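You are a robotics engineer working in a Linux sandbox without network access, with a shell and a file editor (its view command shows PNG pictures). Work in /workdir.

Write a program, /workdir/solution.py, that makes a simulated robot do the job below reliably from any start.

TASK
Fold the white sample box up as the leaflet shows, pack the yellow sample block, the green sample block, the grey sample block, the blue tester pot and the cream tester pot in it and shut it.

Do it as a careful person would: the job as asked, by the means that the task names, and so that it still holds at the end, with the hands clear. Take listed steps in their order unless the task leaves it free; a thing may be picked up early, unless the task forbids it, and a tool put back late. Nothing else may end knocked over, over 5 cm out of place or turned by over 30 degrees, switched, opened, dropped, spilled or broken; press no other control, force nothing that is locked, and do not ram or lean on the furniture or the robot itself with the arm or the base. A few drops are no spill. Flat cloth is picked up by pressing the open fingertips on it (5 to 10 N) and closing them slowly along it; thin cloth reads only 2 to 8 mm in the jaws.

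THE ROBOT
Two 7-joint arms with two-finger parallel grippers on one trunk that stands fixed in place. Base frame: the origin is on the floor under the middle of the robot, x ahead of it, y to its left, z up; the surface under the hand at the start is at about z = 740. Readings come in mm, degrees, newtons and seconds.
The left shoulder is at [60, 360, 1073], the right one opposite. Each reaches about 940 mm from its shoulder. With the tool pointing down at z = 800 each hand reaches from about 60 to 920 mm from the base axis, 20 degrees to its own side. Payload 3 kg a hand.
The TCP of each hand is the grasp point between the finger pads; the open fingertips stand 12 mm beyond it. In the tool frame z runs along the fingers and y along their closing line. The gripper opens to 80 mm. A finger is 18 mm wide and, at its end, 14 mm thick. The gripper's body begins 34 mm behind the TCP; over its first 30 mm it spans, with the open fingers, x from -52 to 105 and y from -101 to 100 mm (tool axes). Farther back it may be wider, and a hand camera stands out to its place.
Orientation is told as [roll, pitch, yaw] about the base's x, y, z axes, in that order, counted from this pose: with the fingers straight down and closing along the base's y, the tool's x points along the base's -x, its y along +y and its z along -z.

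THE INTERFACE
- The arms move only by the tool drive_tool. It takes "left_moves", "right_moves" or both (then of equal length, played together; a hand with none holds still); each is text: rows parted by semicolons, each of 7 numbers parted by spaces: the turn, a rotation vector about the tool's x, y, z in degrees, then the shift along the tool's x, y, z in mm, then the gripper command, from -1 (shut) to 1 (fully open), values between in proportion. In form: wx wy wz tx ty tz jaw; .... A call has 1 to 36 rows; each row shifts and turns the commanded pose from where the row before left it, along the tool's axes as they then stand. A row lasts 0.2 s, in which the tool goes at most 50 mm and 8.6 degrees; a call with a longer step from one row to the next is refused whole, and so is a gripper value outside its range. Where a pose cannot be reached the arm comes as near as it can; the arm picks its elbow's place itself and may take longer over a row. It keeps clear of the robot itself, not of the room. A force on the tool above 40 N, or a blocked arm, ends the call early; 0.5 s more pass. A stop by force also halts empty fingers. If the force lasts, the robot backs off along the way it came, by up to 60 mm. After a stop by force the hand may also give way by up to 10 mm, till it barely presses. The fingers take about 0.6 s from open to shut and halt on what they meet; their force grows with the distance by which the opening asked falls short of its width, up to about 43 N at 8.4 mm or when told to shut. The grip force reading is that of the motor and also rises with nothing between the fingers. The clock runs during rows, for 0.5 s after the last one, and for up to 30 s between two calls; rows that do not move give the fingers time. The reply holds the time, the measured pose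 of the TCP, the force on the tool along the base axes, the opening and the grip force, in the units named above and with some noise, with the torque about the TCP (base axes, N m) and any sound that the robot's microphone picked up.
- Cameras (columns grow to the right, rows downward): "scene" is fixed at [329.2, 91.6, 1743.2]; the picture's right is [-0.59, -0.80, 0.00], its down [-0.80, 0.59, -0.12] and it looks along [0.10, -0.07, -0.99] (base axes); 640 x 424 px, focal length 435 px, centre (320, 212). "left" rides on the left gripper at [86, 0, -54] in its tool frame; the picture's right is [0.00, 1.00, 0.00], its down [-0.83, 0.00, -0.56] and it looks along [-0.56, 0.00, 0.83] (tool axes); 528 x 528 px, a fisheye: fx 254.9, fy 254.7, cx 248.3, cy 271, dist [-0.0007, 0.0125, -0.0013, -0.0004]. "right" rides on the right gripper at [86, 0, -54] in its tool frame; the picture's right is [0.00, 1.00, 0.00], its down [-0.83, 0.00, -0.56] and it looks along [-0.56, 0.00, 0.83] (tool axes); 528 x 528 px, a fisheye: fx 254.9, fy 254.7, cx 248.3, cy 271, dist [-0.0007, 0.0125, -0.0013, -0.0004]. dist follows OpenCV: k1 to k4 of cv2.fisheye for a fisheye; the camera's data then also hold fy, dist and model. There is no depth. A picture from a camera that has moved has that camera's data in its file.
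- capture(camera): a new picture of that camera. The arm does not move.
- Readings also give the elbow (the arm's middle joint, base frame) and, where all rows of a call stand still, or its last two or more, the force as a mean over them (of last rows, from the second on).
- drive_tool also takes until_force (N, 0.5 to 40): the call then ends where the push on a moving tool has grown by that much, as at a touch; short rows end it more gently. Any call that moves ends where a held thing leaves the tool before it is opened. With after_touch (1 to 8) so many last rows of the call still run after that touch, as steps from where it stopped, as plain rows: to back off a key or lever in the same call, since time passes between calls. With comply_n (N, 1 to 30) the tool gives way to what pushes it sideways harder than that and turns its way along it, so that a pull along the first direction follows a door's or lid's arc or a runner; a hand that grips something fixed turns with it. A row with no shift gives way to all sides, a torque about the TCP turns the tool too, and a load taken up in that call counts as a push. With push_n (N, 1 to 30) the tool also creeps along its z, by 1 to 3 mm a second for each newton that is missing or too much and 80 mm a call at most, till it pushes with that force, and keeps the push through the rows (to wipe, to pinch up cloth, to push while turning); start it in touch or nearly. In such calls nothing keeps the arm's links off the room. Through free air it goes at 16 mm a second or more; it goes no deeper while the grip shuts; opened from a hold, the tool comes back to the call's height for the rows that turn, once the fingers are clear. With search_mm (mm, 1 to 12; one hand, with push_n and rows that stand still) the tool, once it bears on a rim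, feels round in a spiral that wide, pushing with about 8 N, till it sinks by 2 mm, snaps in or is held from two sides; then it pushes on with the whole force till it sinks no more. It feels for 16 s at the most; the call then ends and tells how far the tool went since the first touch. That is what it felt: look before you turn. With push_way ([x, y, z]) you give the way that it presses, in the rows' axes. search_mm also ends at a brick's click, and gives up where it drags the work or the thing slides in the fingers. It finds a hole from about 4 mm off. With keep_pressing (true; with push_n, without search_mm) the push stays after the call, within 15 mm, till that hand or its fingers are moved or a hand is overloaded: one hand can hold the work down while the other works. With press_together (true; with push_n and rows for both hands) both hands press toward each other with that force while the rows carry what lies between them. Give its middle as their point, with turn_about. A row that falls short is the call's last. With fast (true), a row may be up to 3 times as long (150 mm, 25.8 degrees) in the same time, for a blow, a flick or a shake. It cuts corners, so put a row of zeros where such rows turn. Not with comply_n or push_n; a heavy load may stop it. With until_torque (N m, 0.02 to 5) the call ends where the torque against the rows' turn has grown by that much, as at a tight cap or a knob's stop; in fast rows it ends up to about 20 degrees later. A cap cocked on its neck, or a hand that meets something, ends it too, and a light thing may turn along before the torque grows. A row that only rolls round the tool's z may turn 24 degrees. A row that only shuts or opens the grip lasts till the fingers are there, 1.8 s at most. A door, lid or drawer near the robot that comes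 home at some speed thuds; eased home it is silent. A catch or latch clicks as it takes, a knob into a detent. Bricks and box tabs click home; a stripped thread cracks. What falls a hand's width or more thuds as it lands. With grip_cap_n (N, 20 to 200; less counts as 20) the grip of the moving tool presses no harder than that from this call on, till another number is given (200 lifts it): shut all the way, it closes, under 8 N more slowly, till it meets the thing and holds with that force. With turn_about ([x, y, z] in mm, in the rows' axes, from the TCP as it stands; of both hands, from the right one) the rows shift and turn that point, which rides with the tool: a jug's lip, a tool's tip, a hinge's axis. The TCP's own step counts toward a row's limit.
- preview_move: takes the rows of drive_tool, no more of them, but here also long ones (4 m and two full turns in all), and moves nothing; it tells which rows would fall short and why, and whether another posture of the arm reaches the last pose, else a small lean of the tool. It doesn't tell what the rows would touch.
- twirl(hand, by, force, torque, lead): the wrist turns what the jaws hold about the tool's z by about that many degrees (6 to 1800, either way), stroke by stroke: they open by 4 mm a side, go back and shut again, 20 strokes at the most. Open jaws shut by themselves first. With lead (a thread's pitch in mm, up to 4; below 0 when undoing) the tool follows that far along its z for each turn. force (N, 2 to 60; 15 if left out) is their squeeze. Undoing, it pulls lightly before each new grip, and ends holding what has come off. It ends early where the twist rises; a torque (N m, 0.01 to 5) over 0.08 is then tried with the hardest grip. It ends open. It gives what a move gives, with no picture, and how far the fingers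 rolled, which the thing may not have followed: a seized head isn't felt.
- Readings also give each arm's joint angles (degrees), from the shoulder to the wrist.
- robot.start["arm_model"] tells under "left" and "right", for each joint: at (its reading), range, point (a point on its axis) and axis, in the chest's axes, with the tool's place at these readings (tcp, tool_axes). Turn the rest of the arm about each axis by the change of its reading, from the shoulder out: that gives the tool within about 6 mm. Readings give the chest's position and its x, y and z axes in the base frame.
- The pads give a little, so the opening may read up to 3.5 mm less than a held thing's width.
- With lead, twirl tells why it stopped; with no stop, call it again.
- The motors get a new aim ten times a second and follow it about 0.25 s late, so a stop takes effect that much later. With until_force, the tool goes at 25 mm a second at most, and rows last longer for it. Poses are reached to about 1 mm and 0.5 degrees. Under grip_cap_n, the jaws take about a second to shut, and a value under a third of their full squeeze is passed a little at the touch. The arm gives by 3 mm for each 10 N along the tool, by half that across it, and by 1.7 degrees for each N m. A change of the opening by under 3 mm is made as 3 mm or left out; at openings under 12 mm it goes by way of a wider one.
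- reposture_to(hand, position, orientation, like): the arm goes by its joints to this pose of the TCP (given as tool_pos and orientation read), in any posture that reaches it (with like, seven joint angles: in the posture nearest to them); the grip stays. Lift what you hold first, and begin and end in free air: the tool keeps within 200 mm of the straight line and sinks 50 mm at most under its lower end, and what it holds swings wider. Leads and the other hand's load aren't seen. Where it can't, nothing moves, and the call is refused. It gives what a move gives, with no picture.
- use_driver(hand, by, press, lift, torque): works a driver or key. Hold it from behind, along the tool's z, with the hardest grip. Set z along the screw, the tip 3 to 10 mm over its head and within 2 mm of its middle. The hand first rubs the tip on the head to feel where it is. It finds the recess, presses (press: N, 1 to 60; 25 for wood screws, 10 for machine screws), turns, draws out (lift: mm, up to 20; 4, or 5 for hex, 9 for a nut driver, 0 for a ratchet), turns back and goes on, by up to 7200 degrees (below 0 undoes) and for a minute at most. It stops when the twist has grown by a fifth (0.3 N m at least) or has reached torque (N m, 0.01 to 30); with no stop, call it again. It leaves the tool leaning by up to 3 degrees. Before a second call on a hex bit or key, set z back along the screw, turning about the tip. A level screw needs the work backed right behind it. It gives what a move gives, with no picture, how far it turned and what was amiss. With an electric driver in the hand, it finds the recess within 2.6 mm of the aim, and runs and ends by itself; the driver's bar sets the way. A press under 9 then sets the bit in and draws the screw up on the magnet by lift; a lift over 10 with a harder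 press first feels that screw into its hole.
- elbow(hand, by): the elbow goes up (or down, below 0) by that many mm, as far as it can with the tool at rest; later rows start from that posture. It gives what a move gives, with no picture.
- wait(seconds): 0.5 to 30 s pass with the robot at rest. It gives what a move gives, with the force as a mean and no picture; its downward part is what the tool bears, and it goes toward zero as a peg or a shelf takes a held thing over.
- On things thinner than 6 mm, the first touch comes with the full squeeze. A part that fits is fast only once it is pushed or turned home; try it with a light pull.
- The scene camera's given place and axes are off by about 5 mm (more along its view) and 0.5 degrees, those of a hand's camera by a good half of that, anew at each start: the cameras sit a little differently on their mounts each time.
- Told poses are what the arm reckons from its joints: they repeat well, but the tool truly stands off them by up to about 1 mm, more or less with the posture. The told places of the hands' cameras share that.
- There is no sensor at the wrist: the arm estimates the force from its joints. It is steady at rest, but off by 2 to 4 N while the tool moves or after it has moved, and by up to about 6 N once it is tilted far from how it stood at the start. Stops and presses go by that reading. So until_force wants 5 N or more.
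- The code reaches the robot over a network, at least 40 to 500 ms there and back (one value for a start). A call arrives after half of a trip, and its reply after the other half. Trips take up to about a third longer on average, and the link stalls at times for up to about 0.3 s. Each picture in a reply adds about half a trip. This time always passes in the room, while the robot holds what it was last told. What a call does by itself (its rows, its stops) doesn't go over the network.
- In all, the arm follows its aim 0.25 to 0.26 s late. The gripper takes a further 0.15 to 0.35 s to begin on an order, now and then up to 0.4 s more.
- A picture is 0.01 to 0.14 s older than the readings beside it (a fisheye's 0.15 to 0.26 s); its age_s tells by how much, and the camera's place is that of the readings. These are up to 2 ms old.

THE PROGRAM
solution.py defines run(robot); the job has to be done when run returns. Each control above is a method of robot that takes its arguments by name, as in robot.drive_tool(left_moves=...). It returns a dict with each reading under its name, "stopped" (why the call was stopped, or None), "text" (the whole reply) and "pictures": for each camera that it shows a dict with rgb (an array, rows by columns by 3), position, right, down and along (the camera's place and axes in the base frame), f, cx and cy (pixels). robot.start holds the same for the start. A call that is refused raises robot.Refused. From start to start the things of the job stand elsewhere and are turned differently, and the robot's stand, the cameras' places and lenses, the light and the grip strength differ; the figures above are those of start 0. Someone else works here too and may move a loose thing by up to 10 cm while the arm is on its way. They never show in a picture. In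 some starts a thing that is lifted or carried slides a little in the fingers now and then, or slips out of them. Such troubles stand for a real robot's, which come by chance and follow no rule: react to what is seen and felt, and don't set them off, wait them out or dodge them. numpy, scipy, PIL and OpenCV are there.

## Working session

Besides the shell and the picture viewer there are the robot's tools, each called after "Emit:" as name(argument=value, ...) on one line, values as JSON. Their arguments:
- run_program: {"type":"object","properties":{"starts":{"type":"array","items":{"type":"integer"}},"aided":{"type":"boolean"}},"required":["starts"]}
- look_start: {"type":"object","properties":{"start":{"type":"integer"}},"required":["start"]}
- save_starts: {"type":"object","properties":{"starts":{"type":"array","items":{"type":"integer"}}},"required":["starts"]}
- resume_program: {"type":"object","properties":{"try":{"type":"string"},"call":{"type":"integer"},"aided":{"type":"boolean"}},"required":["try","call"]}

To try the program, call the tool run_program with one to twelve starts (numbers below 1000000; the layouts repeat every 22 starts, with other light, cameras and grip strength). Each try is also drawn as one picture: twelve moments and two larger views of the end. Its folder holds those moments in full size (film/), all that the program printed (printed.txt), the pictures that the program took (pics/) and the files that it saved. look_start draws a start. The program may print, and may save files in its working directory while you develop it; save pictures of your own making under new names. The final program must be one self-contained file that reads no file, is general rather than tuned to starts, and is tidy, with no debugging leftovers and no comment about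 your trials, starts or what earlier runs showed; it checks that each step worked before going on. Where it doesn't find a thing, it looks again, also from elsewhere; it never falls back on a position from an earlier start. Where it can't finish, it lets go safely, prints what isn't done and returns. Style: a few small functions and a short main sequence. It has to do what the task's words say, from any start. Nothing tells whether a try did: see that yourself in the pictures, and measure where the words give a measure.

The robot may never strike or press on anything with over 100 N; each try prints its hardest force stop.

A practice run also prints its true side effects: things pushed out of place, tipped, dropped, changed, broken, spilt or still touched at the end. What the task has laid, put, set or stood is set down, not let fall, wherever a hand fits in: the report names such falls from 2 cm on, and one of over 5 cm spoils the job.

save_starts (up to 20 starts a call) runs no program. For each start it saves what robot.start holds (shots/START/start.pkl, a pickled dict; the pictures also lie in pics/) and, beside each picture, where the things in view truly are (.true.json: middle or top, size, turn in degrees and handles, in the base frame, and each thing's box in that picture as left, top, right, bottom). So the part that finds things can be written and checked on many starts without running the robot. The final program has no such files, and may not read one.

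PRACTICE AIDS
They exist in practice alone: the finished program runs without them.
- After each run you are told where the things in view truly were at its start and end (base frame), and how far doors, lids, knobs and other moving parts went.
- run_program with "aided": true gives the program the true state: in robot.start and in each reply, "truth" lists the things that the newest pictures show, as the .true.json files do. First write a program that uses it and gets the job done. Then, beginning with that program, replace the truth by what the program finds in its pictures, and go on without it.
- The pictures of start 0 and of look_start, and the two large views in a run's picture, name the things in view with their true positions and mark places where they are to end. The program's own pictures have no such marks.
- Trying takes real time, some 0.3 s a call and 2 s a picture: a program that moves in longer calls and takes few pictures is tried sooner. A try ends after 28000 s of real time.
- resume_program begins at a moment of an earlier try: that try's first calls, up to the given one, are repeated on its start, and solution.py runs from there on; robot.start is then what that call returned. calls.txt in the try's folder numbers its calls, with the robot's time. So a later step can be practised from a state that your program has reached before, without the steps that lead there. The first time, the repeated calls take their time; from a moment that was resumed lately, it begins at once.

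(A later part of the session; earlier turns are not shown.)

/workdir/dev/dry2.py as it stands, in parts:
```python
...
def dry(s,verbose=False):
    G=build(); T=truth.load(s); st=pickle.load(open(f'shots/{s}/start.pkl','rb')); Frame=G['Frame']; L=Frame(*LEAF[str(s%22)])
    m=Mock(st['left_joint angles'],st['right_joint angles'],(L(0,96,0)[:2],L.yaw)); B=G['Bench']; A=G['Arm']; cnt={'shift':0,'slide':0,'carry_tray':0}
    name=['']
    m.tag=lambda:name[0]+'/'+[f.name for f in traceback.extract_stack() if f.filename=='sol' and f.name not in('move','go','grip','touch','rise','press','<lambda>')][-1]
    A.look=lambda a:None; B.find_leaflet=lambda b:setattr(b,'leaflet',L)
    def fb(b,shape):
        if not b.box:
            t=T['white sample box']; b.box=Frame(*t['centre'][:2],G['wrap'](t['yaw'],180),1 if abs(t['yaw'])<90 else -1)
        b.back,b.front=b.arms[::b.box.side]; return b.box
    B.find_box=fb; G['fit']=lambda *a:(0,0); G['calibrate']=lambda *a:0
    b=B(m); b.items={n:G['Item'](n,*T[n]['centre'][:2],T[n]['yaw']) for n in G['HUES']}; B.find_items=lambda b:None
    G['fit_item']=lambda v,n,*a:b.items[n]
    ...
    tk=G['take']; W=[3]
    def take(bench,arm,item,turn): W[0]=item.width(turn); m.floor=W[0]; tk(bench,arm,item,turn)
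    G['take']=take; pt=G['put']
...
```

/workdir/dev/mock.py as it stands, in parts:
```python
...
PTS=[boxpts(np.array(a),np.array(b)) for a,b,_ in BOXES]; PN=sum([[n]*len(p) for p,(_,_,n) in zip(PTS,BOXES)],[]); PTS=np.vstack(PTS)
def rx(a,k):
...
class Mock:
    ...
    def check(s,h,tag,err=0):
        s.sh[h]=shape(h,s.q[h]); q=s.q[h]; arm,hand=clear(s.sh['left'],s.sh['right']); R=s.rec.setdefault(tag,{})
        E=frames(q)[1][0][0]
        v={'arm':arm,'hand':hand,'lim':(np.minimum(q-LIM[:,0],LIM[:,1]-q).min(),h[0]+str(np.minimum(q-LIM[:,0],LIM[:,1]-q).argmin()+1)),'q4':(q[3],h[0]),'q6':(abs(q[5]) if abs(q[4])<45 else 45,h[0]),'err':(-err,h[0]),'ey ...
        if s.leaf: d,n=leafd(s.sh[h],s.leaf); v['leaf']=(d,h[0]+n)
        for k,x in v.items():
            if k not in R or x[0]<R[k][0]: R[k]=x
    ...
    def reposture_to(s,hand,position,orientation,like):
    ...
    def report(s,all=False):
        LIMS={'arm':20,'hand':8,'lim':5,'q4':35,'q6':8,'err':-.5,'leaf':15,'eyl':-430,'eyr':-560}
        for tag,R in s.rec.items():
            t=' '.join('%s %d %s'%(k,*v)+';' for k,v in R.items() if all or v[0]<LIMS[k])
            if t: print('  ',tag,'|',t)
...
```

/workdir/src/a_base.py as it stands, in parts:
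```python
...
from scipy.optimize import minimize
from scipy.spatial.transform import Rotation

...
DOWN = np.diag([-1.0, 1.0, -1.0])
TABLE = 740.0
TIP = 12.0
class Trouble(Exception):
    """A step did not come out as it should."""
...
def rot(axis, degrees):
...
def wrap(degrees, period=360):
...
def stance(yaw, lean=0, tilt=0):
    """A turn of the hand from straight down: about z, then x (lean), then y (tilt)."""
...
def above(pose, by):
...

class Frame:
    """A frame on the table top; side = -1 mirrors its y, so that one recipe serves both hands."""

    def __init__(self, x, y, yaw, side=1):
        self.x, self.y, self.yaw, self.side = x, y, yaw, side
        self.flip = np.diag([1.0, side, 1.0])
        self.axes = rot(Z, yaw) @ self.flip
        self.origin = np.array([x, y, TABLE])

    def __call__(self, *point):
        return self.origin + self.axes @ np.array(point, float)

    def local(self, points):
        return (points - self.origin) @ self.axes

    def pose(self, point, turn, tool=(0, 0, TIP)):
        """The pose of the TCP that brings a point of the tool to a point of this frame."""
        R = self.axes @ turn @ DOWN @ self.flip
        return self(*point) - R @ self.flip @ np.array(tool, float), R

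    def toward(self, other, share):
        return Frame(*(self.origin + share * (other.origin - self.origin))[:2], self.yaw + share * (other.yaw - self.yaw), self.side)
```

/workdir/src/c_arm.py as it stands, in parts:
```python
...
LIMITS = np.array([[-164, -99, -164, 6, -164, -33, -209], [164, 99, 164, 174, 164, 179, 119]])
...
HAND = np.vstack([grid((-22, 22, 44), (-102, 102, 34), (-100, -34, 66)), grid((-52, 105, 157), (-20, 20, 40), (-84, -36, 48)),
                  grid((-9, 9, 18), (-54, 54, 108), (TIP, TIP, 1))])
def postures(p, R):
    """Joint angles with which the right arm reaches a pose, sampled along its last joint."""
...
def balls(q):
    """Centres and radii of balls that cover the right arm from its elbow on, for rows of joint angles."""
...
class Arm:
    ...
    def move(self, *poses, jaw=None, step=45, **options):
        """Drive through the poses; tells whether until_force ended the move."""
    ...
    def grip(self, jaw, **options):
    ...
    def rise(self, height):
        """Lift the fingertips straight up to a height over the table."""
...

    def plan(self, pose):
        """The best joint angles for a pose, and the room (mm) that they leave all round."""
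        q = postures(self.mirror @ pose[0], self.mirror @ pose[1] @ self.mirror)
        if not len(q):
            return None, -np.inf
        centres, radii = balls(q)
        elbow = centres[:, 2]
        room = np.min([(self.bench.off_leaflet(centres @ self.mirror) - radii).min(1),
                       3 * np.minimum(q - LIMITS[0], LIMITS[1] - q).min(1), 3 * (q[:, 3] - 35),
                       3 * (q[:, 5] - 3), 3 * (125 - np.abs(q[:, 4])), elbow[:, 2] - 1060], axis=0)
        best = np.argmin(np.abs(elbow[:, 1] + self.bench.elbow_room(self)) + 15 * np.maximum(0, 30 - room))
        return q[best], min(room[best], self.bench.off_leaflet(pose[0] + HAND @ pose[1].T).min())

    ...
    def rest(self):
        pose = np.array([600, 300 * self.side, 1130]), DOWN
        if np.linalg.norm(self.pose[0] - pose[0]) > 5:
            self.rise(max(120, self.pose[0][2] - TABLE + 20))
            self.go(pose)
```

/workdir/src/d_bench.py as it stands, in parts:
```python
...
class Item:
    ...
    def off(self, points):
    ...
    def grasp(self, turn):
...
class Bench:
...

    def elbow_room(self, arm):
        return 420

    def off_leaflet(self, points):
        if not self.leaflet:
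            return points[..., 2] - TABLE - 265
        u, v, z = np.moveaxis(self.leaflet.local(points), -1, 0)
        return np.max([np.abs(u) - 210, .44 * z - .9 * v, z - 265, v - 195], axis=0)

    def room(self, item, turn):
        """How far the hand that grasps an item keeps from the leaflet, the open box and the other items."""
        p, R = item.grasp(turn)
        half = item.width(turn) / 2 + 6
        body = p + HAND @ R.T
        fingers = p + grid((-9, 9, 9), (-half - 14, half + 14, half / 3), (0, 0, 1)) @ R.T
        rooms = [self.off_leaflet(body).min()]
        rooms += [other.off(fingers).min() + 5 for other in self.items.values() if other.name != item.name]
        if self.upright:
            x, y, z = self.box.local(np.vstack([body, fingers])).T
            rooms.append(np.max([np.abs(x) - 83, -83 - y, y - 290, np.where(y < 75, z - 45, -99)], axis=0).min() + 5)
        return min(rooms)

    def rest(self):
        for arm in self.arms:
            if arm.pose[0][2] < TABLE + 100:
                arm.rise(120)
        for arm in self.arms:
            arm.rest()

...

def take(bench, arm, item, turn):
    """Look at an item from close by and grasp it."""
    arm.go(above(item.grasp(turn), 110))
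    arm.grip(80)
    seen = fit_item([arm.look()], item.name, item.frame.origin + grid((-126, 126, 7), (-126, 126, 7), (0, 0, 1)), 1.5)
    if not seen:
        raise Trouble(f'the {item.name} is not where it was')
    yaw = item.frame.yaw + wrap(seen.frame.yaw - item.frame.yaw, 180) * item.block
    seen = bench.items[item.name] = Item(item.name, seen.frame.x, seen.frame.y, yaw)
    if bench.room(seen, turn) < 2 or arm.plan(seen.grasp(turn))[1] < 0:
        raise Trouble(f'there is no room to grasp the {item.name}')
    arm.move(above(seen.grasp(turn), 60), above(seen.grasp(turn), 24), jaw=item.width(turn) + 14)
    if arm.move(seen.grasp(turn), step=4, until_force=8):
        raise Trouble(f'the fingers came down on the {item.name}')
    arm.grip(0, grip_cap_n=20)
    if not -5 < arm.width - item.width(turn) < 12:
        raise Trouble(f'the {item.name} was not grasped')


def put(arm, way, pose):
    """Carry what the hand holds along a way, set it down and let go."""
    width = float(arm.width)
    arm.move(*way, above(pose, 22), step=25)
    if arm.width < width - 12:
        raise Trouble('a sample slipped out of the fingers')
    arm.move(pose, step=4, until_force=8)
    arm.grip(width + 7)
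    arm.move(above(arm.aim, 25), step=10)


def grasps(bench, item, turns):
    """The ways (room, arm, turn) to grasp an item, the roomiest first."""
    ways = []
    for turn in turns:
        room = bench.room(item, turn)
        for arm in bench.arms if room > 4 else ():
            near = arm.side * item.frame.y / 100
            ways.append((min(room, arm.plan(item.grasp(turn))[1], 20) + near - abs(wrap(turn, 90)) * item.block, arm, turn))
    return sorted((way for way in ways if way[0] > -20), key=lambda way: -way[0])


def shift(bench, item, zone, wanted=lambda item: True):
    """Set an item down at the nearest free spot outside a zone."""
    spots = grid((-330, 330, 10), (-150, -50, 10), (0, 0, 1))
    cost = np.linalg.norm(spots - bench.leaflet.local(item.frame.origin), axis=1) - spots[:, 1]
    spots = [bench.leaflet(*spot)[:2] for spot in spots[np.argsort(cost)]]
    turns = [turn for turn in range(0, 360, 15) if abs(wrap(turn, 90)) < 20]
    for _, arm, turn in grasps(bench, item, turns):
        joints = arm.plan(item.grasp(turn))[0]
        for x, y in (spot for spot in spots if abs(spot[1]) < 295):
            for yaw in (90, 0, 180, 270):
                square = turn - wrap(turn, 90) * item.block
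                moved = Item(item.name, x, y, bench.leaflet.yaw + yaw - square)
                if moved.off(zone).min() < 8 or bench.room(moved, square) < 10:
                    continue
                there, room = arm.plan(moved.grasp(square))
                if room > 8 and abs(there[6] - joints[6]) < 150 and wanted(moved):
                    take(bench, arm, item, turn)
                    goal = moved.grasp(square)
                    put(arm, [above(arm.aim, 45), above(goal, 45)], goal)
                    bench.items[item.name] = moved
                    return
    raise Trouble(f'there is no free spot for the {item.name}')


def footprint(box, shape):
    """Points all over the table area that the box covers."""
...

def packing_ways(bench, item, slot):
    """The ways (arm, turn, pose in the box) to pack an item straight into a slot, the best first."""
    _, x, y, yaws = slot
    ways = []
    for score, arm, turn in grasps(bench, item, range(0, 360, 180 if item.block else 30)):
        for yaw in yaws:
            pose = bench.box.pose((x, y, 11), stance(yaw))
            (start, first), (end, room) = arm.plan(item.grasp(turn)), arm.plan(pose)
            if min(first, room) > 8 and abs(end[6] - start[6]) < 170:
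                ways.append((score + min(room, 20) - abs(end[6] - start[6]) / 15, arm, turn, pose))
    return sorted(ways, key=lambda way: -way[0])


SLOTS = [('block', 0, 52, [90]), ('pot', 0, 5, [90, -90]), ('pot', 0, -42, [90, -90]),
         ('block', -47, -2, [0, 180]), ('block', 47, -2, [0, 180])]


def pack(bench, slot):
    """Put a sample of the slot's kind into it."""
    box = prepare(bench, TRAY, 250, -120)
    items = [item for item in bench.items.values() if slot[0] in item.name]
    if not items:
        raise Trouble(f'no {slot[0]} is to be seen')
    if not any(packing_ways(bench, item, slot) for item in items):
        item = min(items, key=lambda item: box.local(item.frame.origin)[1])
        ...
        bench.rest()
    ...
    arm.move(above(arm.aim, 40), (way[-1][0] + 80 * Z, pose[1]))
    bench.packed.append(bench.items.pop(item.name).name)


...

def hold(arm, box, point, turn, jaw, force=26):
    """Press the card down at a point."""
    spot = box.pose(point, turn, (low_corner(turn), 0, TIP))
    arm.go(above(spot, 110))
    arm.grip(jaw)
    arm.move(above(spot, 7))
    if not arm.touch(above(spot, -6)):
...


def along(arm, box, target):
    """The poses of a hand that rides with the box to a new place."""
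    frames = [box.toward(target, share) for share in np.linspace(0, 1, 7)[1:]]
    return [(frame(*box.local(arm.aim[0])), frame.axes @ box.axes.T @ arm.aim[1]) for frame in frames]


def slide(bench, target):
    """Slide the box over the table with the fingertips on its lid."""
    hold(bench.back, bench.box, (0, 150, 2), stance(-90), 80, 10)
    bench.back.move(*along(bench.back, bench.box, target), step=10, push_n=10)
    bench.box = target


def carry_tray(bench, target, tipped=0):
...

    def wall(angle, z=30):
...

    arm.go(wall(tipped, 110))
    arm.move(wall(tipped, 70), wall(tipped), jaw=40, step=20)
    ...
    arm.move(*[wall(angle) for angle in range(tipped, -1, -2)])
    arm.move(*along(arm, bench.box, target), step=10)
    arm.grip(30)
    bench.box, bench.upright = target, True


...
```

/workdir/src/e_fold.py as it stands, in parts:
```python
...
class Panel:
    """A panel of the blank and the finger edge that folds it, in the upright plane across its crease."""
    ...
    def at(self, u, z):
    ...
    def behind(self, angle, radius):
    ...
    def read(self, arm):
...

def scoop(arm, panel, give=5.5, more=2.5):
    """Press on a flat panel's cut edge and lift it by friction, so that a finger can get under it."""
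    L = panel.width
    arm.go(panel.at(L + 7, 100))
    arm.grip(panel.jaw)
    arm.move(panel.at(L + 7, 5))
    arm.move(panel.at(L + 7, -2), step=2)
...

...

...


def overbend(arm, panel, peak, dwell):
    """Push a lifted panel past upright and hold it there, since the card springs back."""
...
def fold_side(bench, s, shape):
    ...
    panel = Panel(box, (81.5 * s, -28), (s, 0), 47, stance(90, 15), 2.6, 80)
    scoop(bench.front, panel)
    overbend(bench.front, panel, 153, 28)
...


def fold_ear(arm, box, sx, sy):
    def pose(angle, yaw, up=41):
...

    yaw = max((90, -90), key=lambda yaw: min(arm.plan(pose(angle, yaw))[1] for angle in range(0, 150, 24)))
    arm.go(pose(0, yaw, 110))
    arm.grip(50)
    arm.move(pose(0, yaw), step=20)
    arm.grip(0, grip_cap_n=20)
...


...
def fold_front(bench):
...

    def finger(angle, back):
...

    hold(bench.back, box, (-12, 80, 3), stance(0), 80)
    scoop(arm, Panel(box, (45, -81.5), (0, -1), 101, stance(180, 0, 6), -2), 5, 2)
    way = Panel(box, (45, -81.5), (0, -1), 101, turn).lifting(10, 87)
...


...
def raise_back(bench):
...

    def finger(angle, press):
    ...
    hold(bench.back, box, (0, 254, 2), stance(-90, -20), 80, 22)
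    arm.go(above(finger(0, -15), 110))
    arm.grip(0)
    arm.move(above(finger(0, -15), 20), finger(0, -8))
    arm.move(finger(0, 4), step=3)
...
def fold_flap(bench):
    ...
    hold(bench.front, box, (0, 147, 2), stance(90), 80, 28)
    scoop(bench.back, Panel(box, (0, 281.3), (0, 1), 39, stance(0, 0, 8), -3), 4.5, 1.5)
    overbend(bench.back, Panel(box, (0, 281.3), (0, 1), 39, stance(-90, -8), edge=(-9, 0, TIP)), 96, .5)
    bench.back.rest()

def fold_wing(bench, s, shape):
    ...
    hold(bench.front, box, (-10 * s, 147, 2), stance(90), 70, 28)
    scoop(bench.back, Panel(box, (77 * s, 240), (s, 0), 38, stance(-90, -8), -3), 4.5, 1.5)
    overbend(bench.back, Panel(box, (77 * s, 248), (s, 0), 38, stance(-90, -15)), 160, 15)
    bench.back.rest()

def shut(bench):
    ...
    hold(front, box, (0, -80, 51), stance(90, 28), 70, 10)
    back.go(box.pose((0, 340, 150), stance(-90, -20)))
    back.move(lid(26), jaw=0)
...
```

View /workdir/v/a.png

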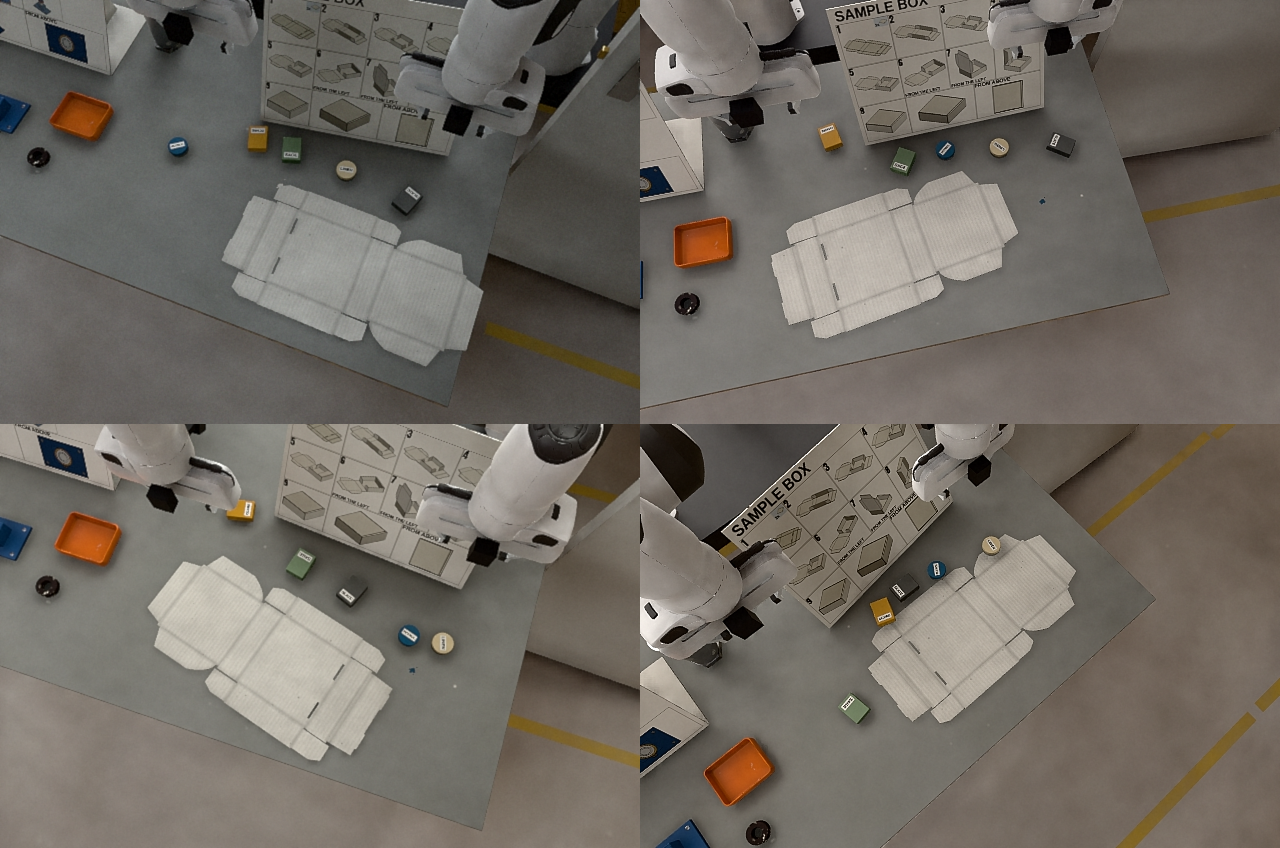

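```bash
cd /workdir; python3 - <<'E'
s=open('src/c_arm.py').read()
a=s.index("    def plan(self"); b=s.index("    def rest(self)")
s=s[:a]+'''    def room(self, q):
        """For rows of joint angles, the room (mm) to the surroundings, the other arm and the joints' ends."""
        other = self.bench.arms[self.side > 0]
        centres, radii = balls(q)
        centres, others = centres @ self.mirror, balls(other.joints[None])[0][0] @ other.mirror
        apart = cdist(centres.reshape(-1, 3), others).reshape(len(q), len(radii), -1) - radii
        return np.min([(np.minimum(self.bench.off_fixtures(centres), apart.min(2) - 10) - radii).min(1),
                       3 * np.minimum(q - LIMITS[0], LIMITS[1] - q).min(1), 3 * (q[:, 3] - 30), 3 * (125 - np.abs(q[:, 4])),
                       10 + 1.5 * np.abs(q[:, 5])], axis=0)

    def plan(self, *poses, travel=False):
        """The best joint angles at the first pose for driving on through the others, and the room that they leave."""
        options = [postures(self.mirror @ p, self.mirror @ R @ self.mirror) for p, R in poses]
        if not all(map(len, options)):
            return None, -np.inf
        start = q = options[0]
        room = np.inf
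        for later in options:
            q = later[cdist(q, later).argmin(1)]
            room = np.minimum(room, self.room(q))
        for share in (.25, .5, .75) if travel else ():
            room = np.minimum(room, self.room(start + share * (self.joints - start)) + 10)
        elbow = balls(start)[0][:, 2]
        best = np.argmin(np.hypot(elbow[:, 1] + 500, np.minimum(0, elbow[:, 2] - 1250)) + 20 * np.maximum(0, 30 - room))
        return start[best], min(room[best], *(self.bench.off_fixtures(p + HAND @ R.T).min() for p, R in poses))

    def go(self, pose, *later):
        """Travel by the joints to a pose in free air, in a posture that suits the later poses."""
        joints, room = self.plan(pose, *later, travel=True)
        if room < 0:
            raise Trouble(f'the {self.name} arm has no room')
        turn = Rotation.from_matrix(pose[1] @ DOWN).as_euler('xyz', degrees=True)
        self.take(self.robot.reposture_to(hand=self.name, position=pose[0].tolist(), orientation=turn.tolist(), like=joints.tolist()))
        self.aim = self.pose

    def approach(self, jaw, *way):
        """Get ready over the first pose of a way."""
        self.go(above(way[0], 95), *way)
        self.grip(jaw)

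'''+s[b:]
s=s.replace("self.rise(max(120, self.pose[0][2] - TABLE + 20))","self.rise(120 if self.bench.leaflet else 380)")
open('src/c_arm.py','w').write(s)
s=open('src/a_base.py').read().replace("from scipy.spatial.transform","from scipy.spatial.distance import cdist\nfrom scipy.spatial.transform")
s=s.replace('''class Frame:''','''def between(a, b):
    """Poses on the straight way from one pose to another."""
    turn = Rotation.from_matrix(b[1] @ a[1].T).as_rotvec(degrees=True)
    return [(a[0] + share * (b[0] - a[0]), rot(turn, share) @ a[1]) for share in (.25, .5, .75, 1)]


class Frame:''')
open('src/a_base.py','w').write(s)
s=open('src/d_bench.py').read()
a=s.index("    def elbow_room"); b=s.index("    def room(self, item")
s=s[:a]+'''    def off_fixtures(self, points):
        """The distance from the leaflet, from the door past one end of the bench and from the things at its other end."""
        if not self.leaflet:
            return np.minimum(points[..., 2] - TABLE - 265, 540 - np.abs(points[..., 1]))
        u, v, z = np.moveaxis(self.leaflet.local(points), -1, 0)
        to_door = points[..., 1] * np.sign(self.leaflet.yaw)
        return np.min([np.max([np.abs(u) - 210, .44 * z - .9 * v, z - 265, v - 195], axis=0),
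                       np.maximum(540 - to_door, -110 - v), np.maximum(470 + to_door, z - 265)], axis=0)

'''+s[b:]
s=s.replace("off_leaflet","off_fixtures")
s=s.replace('''def take(bench, arm, item, turn):
    """Look at an item from close by and grasp it."""
    arm.go(above(item.grasp(turn), 110))
    arm.grip(80)
''','''def take(bench, arm, item, turn, way):
    """Look at an item from close by and grasp it, in a posture that suits the way that it is to go."""
    arm.approach(80, item.grasp(turn), *way)
''')
a=s.index("def put("); b=s.index("def grasps")
s=s[:a]+'''def put(arm, way):
    """Lift what the hand holds, carry it along a way, set it down and let go."""
    width = float(arm.width)
    arm.move((arm.aim[0] * [1, 1, 0] + way[0][0] * Z, arm.aim[1]), *way[1:-1], above(way[-1], 22), step=25)
    if arm.width < width - 12:
        raise Trouble('a sample slipped out of the fingers')
    arm.move(way[-1], step=4, until_force=8)
    arm.grip(width + 7)
    arm.move(above(arm.aim, 25), step=10)


'''+s[b:]
a=s.index("    for _, arm, turn in grasps(bench, item, turns):"); b=s.index("    raise Trouble(f'there is no free spot")
s=s[:a]+'''    for _, arm, turn in grasps(bench, item, turns):
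        start, square = item.grasp(turn), turn - wrap(turn, 90) * item.block
        for x, y in (spot for spot in spots if abs(spot[1]) < 295):
            for yaw in (90, 0, 180, 270):
                moved = Item(item.name, x, y, bench.leaflet.yaw + yaw - square)
                if moved.off(zone).min() < 8 or bench.room(moved, square) < 10:
                    continue
                way = [above(start, 45), *between(above(start, 45), above(moved.grasp(square), 45)), moved.grasp(square)]
                if arm.plan(start, *way)[1] > 8 and wanted(moved):
                    take(bench, arm, item, turn, way)
                    put(arm, way)
                    bench.items[item.name] = moved
                    return
'''+s[b:]
a=s.index("def packing_ways"); b=s.index("SLOTS =")
s=s[:a]+'''def packing_ways(bench, item, slot):
    """The ways (score, item, arm, turn, poses) to carry an item round the open lid into a slot."""
    box, ways = bench.box, []
    x, y, _ = box.local(item.frame.origin)
    corners = [(x, y), (200 * np.sign(x), y), (200 * np.sign(x), -30)] if y > -30 or abs(x) > 200 else [(x, y)]
    for score, arm, turn in grasps(bench, item, range(0, 360, 180 if item.block else 30)):
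        for yaw in slot[3]:
            start, goal = item.grasp(turn), box.pose((*slot[1:3], 11), stance(yaw))
            way = [(box(*corner, 82), start[1]) for corner in corners + [(0, -30)]]
            way += [*between(way[-1], (way[-1][0], goal[1])), above(goal, 59), goal]
            room = arm.plan(start, *way)[1]
            if room > 8:
                ways.append((score + min(room, 20) + 3 * np.trace(start[1].T @ goal[1]), item, arm, turn, way))
    return ways


'''+s[b:]
a=s.index("    if not any(packing_ways"); b=s.index("    bench.packed.append")
s=s[:a]+'''    ways = [way for item in items for way in packing_ways(bench, item, slot)]
    if not ways:
        item = min(items, key=lambda item: box.local(item.frame.origin)[1])
        shift(bench, item, footprint(box, TRAY), lambda moved: packing_ways(bench, moved, slot))
        return pack(bench, slot)
    _, item, arm, turn, way = max(ways, key=lambda way: way[0])
    take(bench, arm, item, turn, way)
    put(arm, way)
    arm.move(way[-2], above(way[-3], 80))
'''+s[b:]
s=s.replace('''def hold(arm, box, point, turn, jaw, force=26):''','''def hold(arm, box, point, turn, jaw, force=26, target=None):''')
s=s.replace('''    arm.go(above(spot, 110))
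    arm.grip(jaw)
''','''    arm.approach(jaw, spot, *along(spot, box, target or box))
''')
s=s.replace("def along(arm, box","def along(pose, box").replace("box.local(arm.aim[0])), frame.axes @ box.axes.T @ arm.aim[1])","box.local(pose[0])), frame.axes @ box.axes.T @ pose[1])")
s=s.replace("stance(-90), 80, 10)","stance(-90), 80, 10, target)").replace("along(bench.back,","along(bench.back.aim,")
a=s.index("    arm.go(wall(tipped, 110))"); b=s.index("    arm.grip(0, grip_cap_n=20)\n    if not 1.5")
s=s[:a]+'''    way = [wall(angle) for angle in range(tipped, -1, -10)] + along(wall(0), bench.box, target)
    arm.approach(40, wall(tipped, 70), *way)
    arm.move(wall(tipped, 70), wall(tipped), step=20)
'''+s[b:]
s=s.replace("along(arm, bench.box, target), step=10)\n    arm.grip(30)","along(arm.aim, bench.box, target), step=10)\n    arm.grip(30)")
open('src/d_bench.py','w').write(s)

s=open('src/e_fold.py').read()
s=s.replace('''def scoop(arm, panel, give=5.5, more=2.5):''','''def scoop(arm, panel, later, give=5.5, more=2.5):''')
s=s.replace('''    arm.go(panel.at(L + 7, 100))
    arm.grip(panel.jaw)
''','''    arm.approach(panel.jaw, panel.at(L + 7, 0), *later)
''')
s=s.replace("scoop(bench.front, panel)","scoop(bench.front, panel, [panel.behind(153, 38)])")
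s=s.replace('''    yaw = max((90, -90), key=lambda yaw: min(arm.plan(pose(angle, yaw))[1] for angle in range(0, 150, 24)))
    arm.go(pose(0, yaw, 110))
    arm.grip(50)
''','''    ways = {yaw: [pose(angle, yaw) for angle in range(0, 150, 21)] for yaw in (90, -90)}
    yaw = max(ways, key=lambda yaw: arm.plan(*ways[yaw])[1])
    arm.approach(50, *ways[yaw])
''')
s=s.replace("stance(180, 0, 6), -2), 5, 2)","stance(180, 0, 6), -2), [finger(35, 39)], 5, 2)").replace("(45, ","(50, ").replace("(-12, 80, 3)","(-20, 80, 3)")
s=s.replace('''    arm.go(above(finger(0, -15), 110))
    arm.grip(0)
''','''    arm.approach(0, finger(0, -15), finger(45, 2), finger(92, 2))
''')
s=s.replace('''    scoop(bench.back, Panel(box, (0, 281.3), (0, 1), 39, stance(0, 0, 8), -3), 4.5, 1.5)
    overbend(bench.back, Panel(box, (0, 281.3), (0, 1), 39, stance(-90, -8), edge=(-9, 0, TIP)), 96, .5)
''','''    lifted = Panel(box, (0, 281.3), (0, 1), 39, stance(-90, -8), edge=(-9, 0, TIP))
    scoop(bench.back, Panel(box, (0, 281.3), (0, 1), 39, stance(0, 0, 8), -3), [lifted.at(47, 3)], 4.5, 1.5)
    overbend(bench.back, lifted, 96, .5)
''')
s=s.replace('''    scoop(bench.back, Panel(box, (77 * s, 240), (s, 0), 38, stance(-90, -8), -3), 4.5, 1.5)
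    overbend(bench.back, Panel(box, (77 * s, 248), (s, 0), 38, stance(-90, -15)), 160, 15)
''','''    lifted = Panel(box, (77 * s, 248), (s, 0), 38, stance(-90, -15))
    scoop(bench.back, Panel(box, (77 * s, 240), (s, 0), 38, stance(-90, -8), -3), [lifted.behind(160, 29)], 4.5, 1.5)
    overbend(bench.back, lifted, 160, 15)
''')
s=s.replace("back.go(box.pose((0, 340, 150), stance(-90, -20)))","back.go(box.pose((0, 340, 150), stance(-90, -20)), *map(lid, range(26, 183, 26)))")
open('src/e_fold.py','w').write(s)
s=open('dev/dry2.py').read().replace("def take(bench,arm,item,turn): W[0]=item.width(turn); m.floor=W[0]; tk(bench,arm,item,turn)","def take(bench,arm,item,turn,way): m.floor=item.width(turn); tk(bench,arm,item,turn,way)").replace("'press',","'press','approach',")
open('dev/dry2.py','w').write(s)
s=open('dev/mock.py').read()
s=s.replace(",'ey'+h[0]:(E[1],'')}","}\n        sh=s.sh[h]; P=np.vstack([sh['C'],sh['P']]); r=np.r_[sh['r'],np.zeros(len(PTS))]; sg=np.sign(s.leaf[1]); vv=((P-[*s.leaf[0],0])@rx(s.leaf[1],2))[:,1]\n        v['door']=((np.maximum(540-sg*P[:,1],-206-vv)-r).min(),h[0]); v['side']=((np.maximum(470+sg*P[:,1],P[:,2]-1005)-r).min(),h[0])")
s=s.replace("'leaf':15,'eyl':-430,'eyr':-560","'leaf':10,'door':10,'side':5")
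open('dev/mock.py','w').write(s)
E
time (python3 dev/dry2.py 4 5 > v/o1.txt 2>&1 & python3 dev/dry2.py 12 > v/o2.txt 2>&1; wait); cut -c1-170 v/o1.txt v/o2.txt
```

```text
4 side 1 leaf [688, -40, -91.0] ok {'shift': 2, 'slide': 3, 'carry_tray': 2}
5 side 1 leaf [502, 42, 98.0] TROUBLE 2 fold_side the right arm has no room {'shift': 5, 'slide': 1, 'carry_tray': 0}
   1 fold_side/take | leaf 4 lplate;
   1 fold_side/put | door 0 l; leaf 9 lplate;
   1 fold_side/rest | door -5 l;
   1 fold_side/hold | door -8 l;
   2 fold_side/hold | leaf 1 lbody;
12 side 1 leaf [447, -2, 98.0] TROUBLE 10 fold_wing the left arm has no room {'shift': 3, 'slide': 5, 'carry_tray': 0}
   1 fold_side/take | leaf 9 lplate;
   1 fold_side/put | door 4 l; leaf 9 lplate;
   1 fold_side/rest | door 2 l; leaf 0 lblock;
   2 fold_side/scoop | arm 12 l6/plate;
   2 fold_side/overbend | arm 13 l6/plate; side -10 r;
   9 fold_wing/rest | door -11 l;
   9 fold_wing/scoop | arm 14 l7/plate; hand 2 block/plate;
   9 fold_wing/overbend | door -2 l;
real	0m15.617s
user	0m21.556s
sys	0m0.257s
```

```bash
cd /workdir && ls && ls dev src runs | head -120 && wc -l src/*.py
```

```text
dev
mk
pics
runs
shots
solution.py
src
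start0
truth.py
v
dev:
base.py
cal.py
cam.py
core.py
dry.py
dry2.py
eye.py
fold.py
ik.py
kin.py
leaf.json
map.py
mock.py
off.py
p1.py
q.py
shut.py
t1.py
t10.py
t11.py
t12.py
t13.py
t14.py
t15.py
t16.py
t17.py
t18.py
t19.py
t2.py
t20.py
t21.py
t22.py
t23.py
t24.py
t25.py
t26.py
t27.py
t28.py
t29.py
t3.py
t30.py
t3b.py
t4.py
t5.py
t6.py
t7.py
t8.py
t9.py

runs:
003_start0
004_start4
005_start4
006_start4
007_start4
008_start4
009_start4
010_start4
011_start8
012_start4
013_start8
014_start4
015_start4
016_start4
017_start4
018_start4
019_start4
020_start4
021_start4
022_start4
023_start4
024_start4
025_start4
026_start4
027_start4
028_start4
029_start4
030_start4
031_start4
032_start4
033_start4
034_start4
035_start4
036_start4
037_start4
038_start4
039_start4
040_start4
041_start4
042_start4
043_start4
044_start4
045_start4
046_start4
047_start4
048_start4
049_start4
050_start4

src:
a_base.py
b_eye.py
c_arm.py
d_bench.py
e_fold.py
   82 src/a_base.py
  116 src/b_eye.py
  158 src/c_arm.py
  291 src/d_bench.py
  231 src/e_fold.py
  878 total
```

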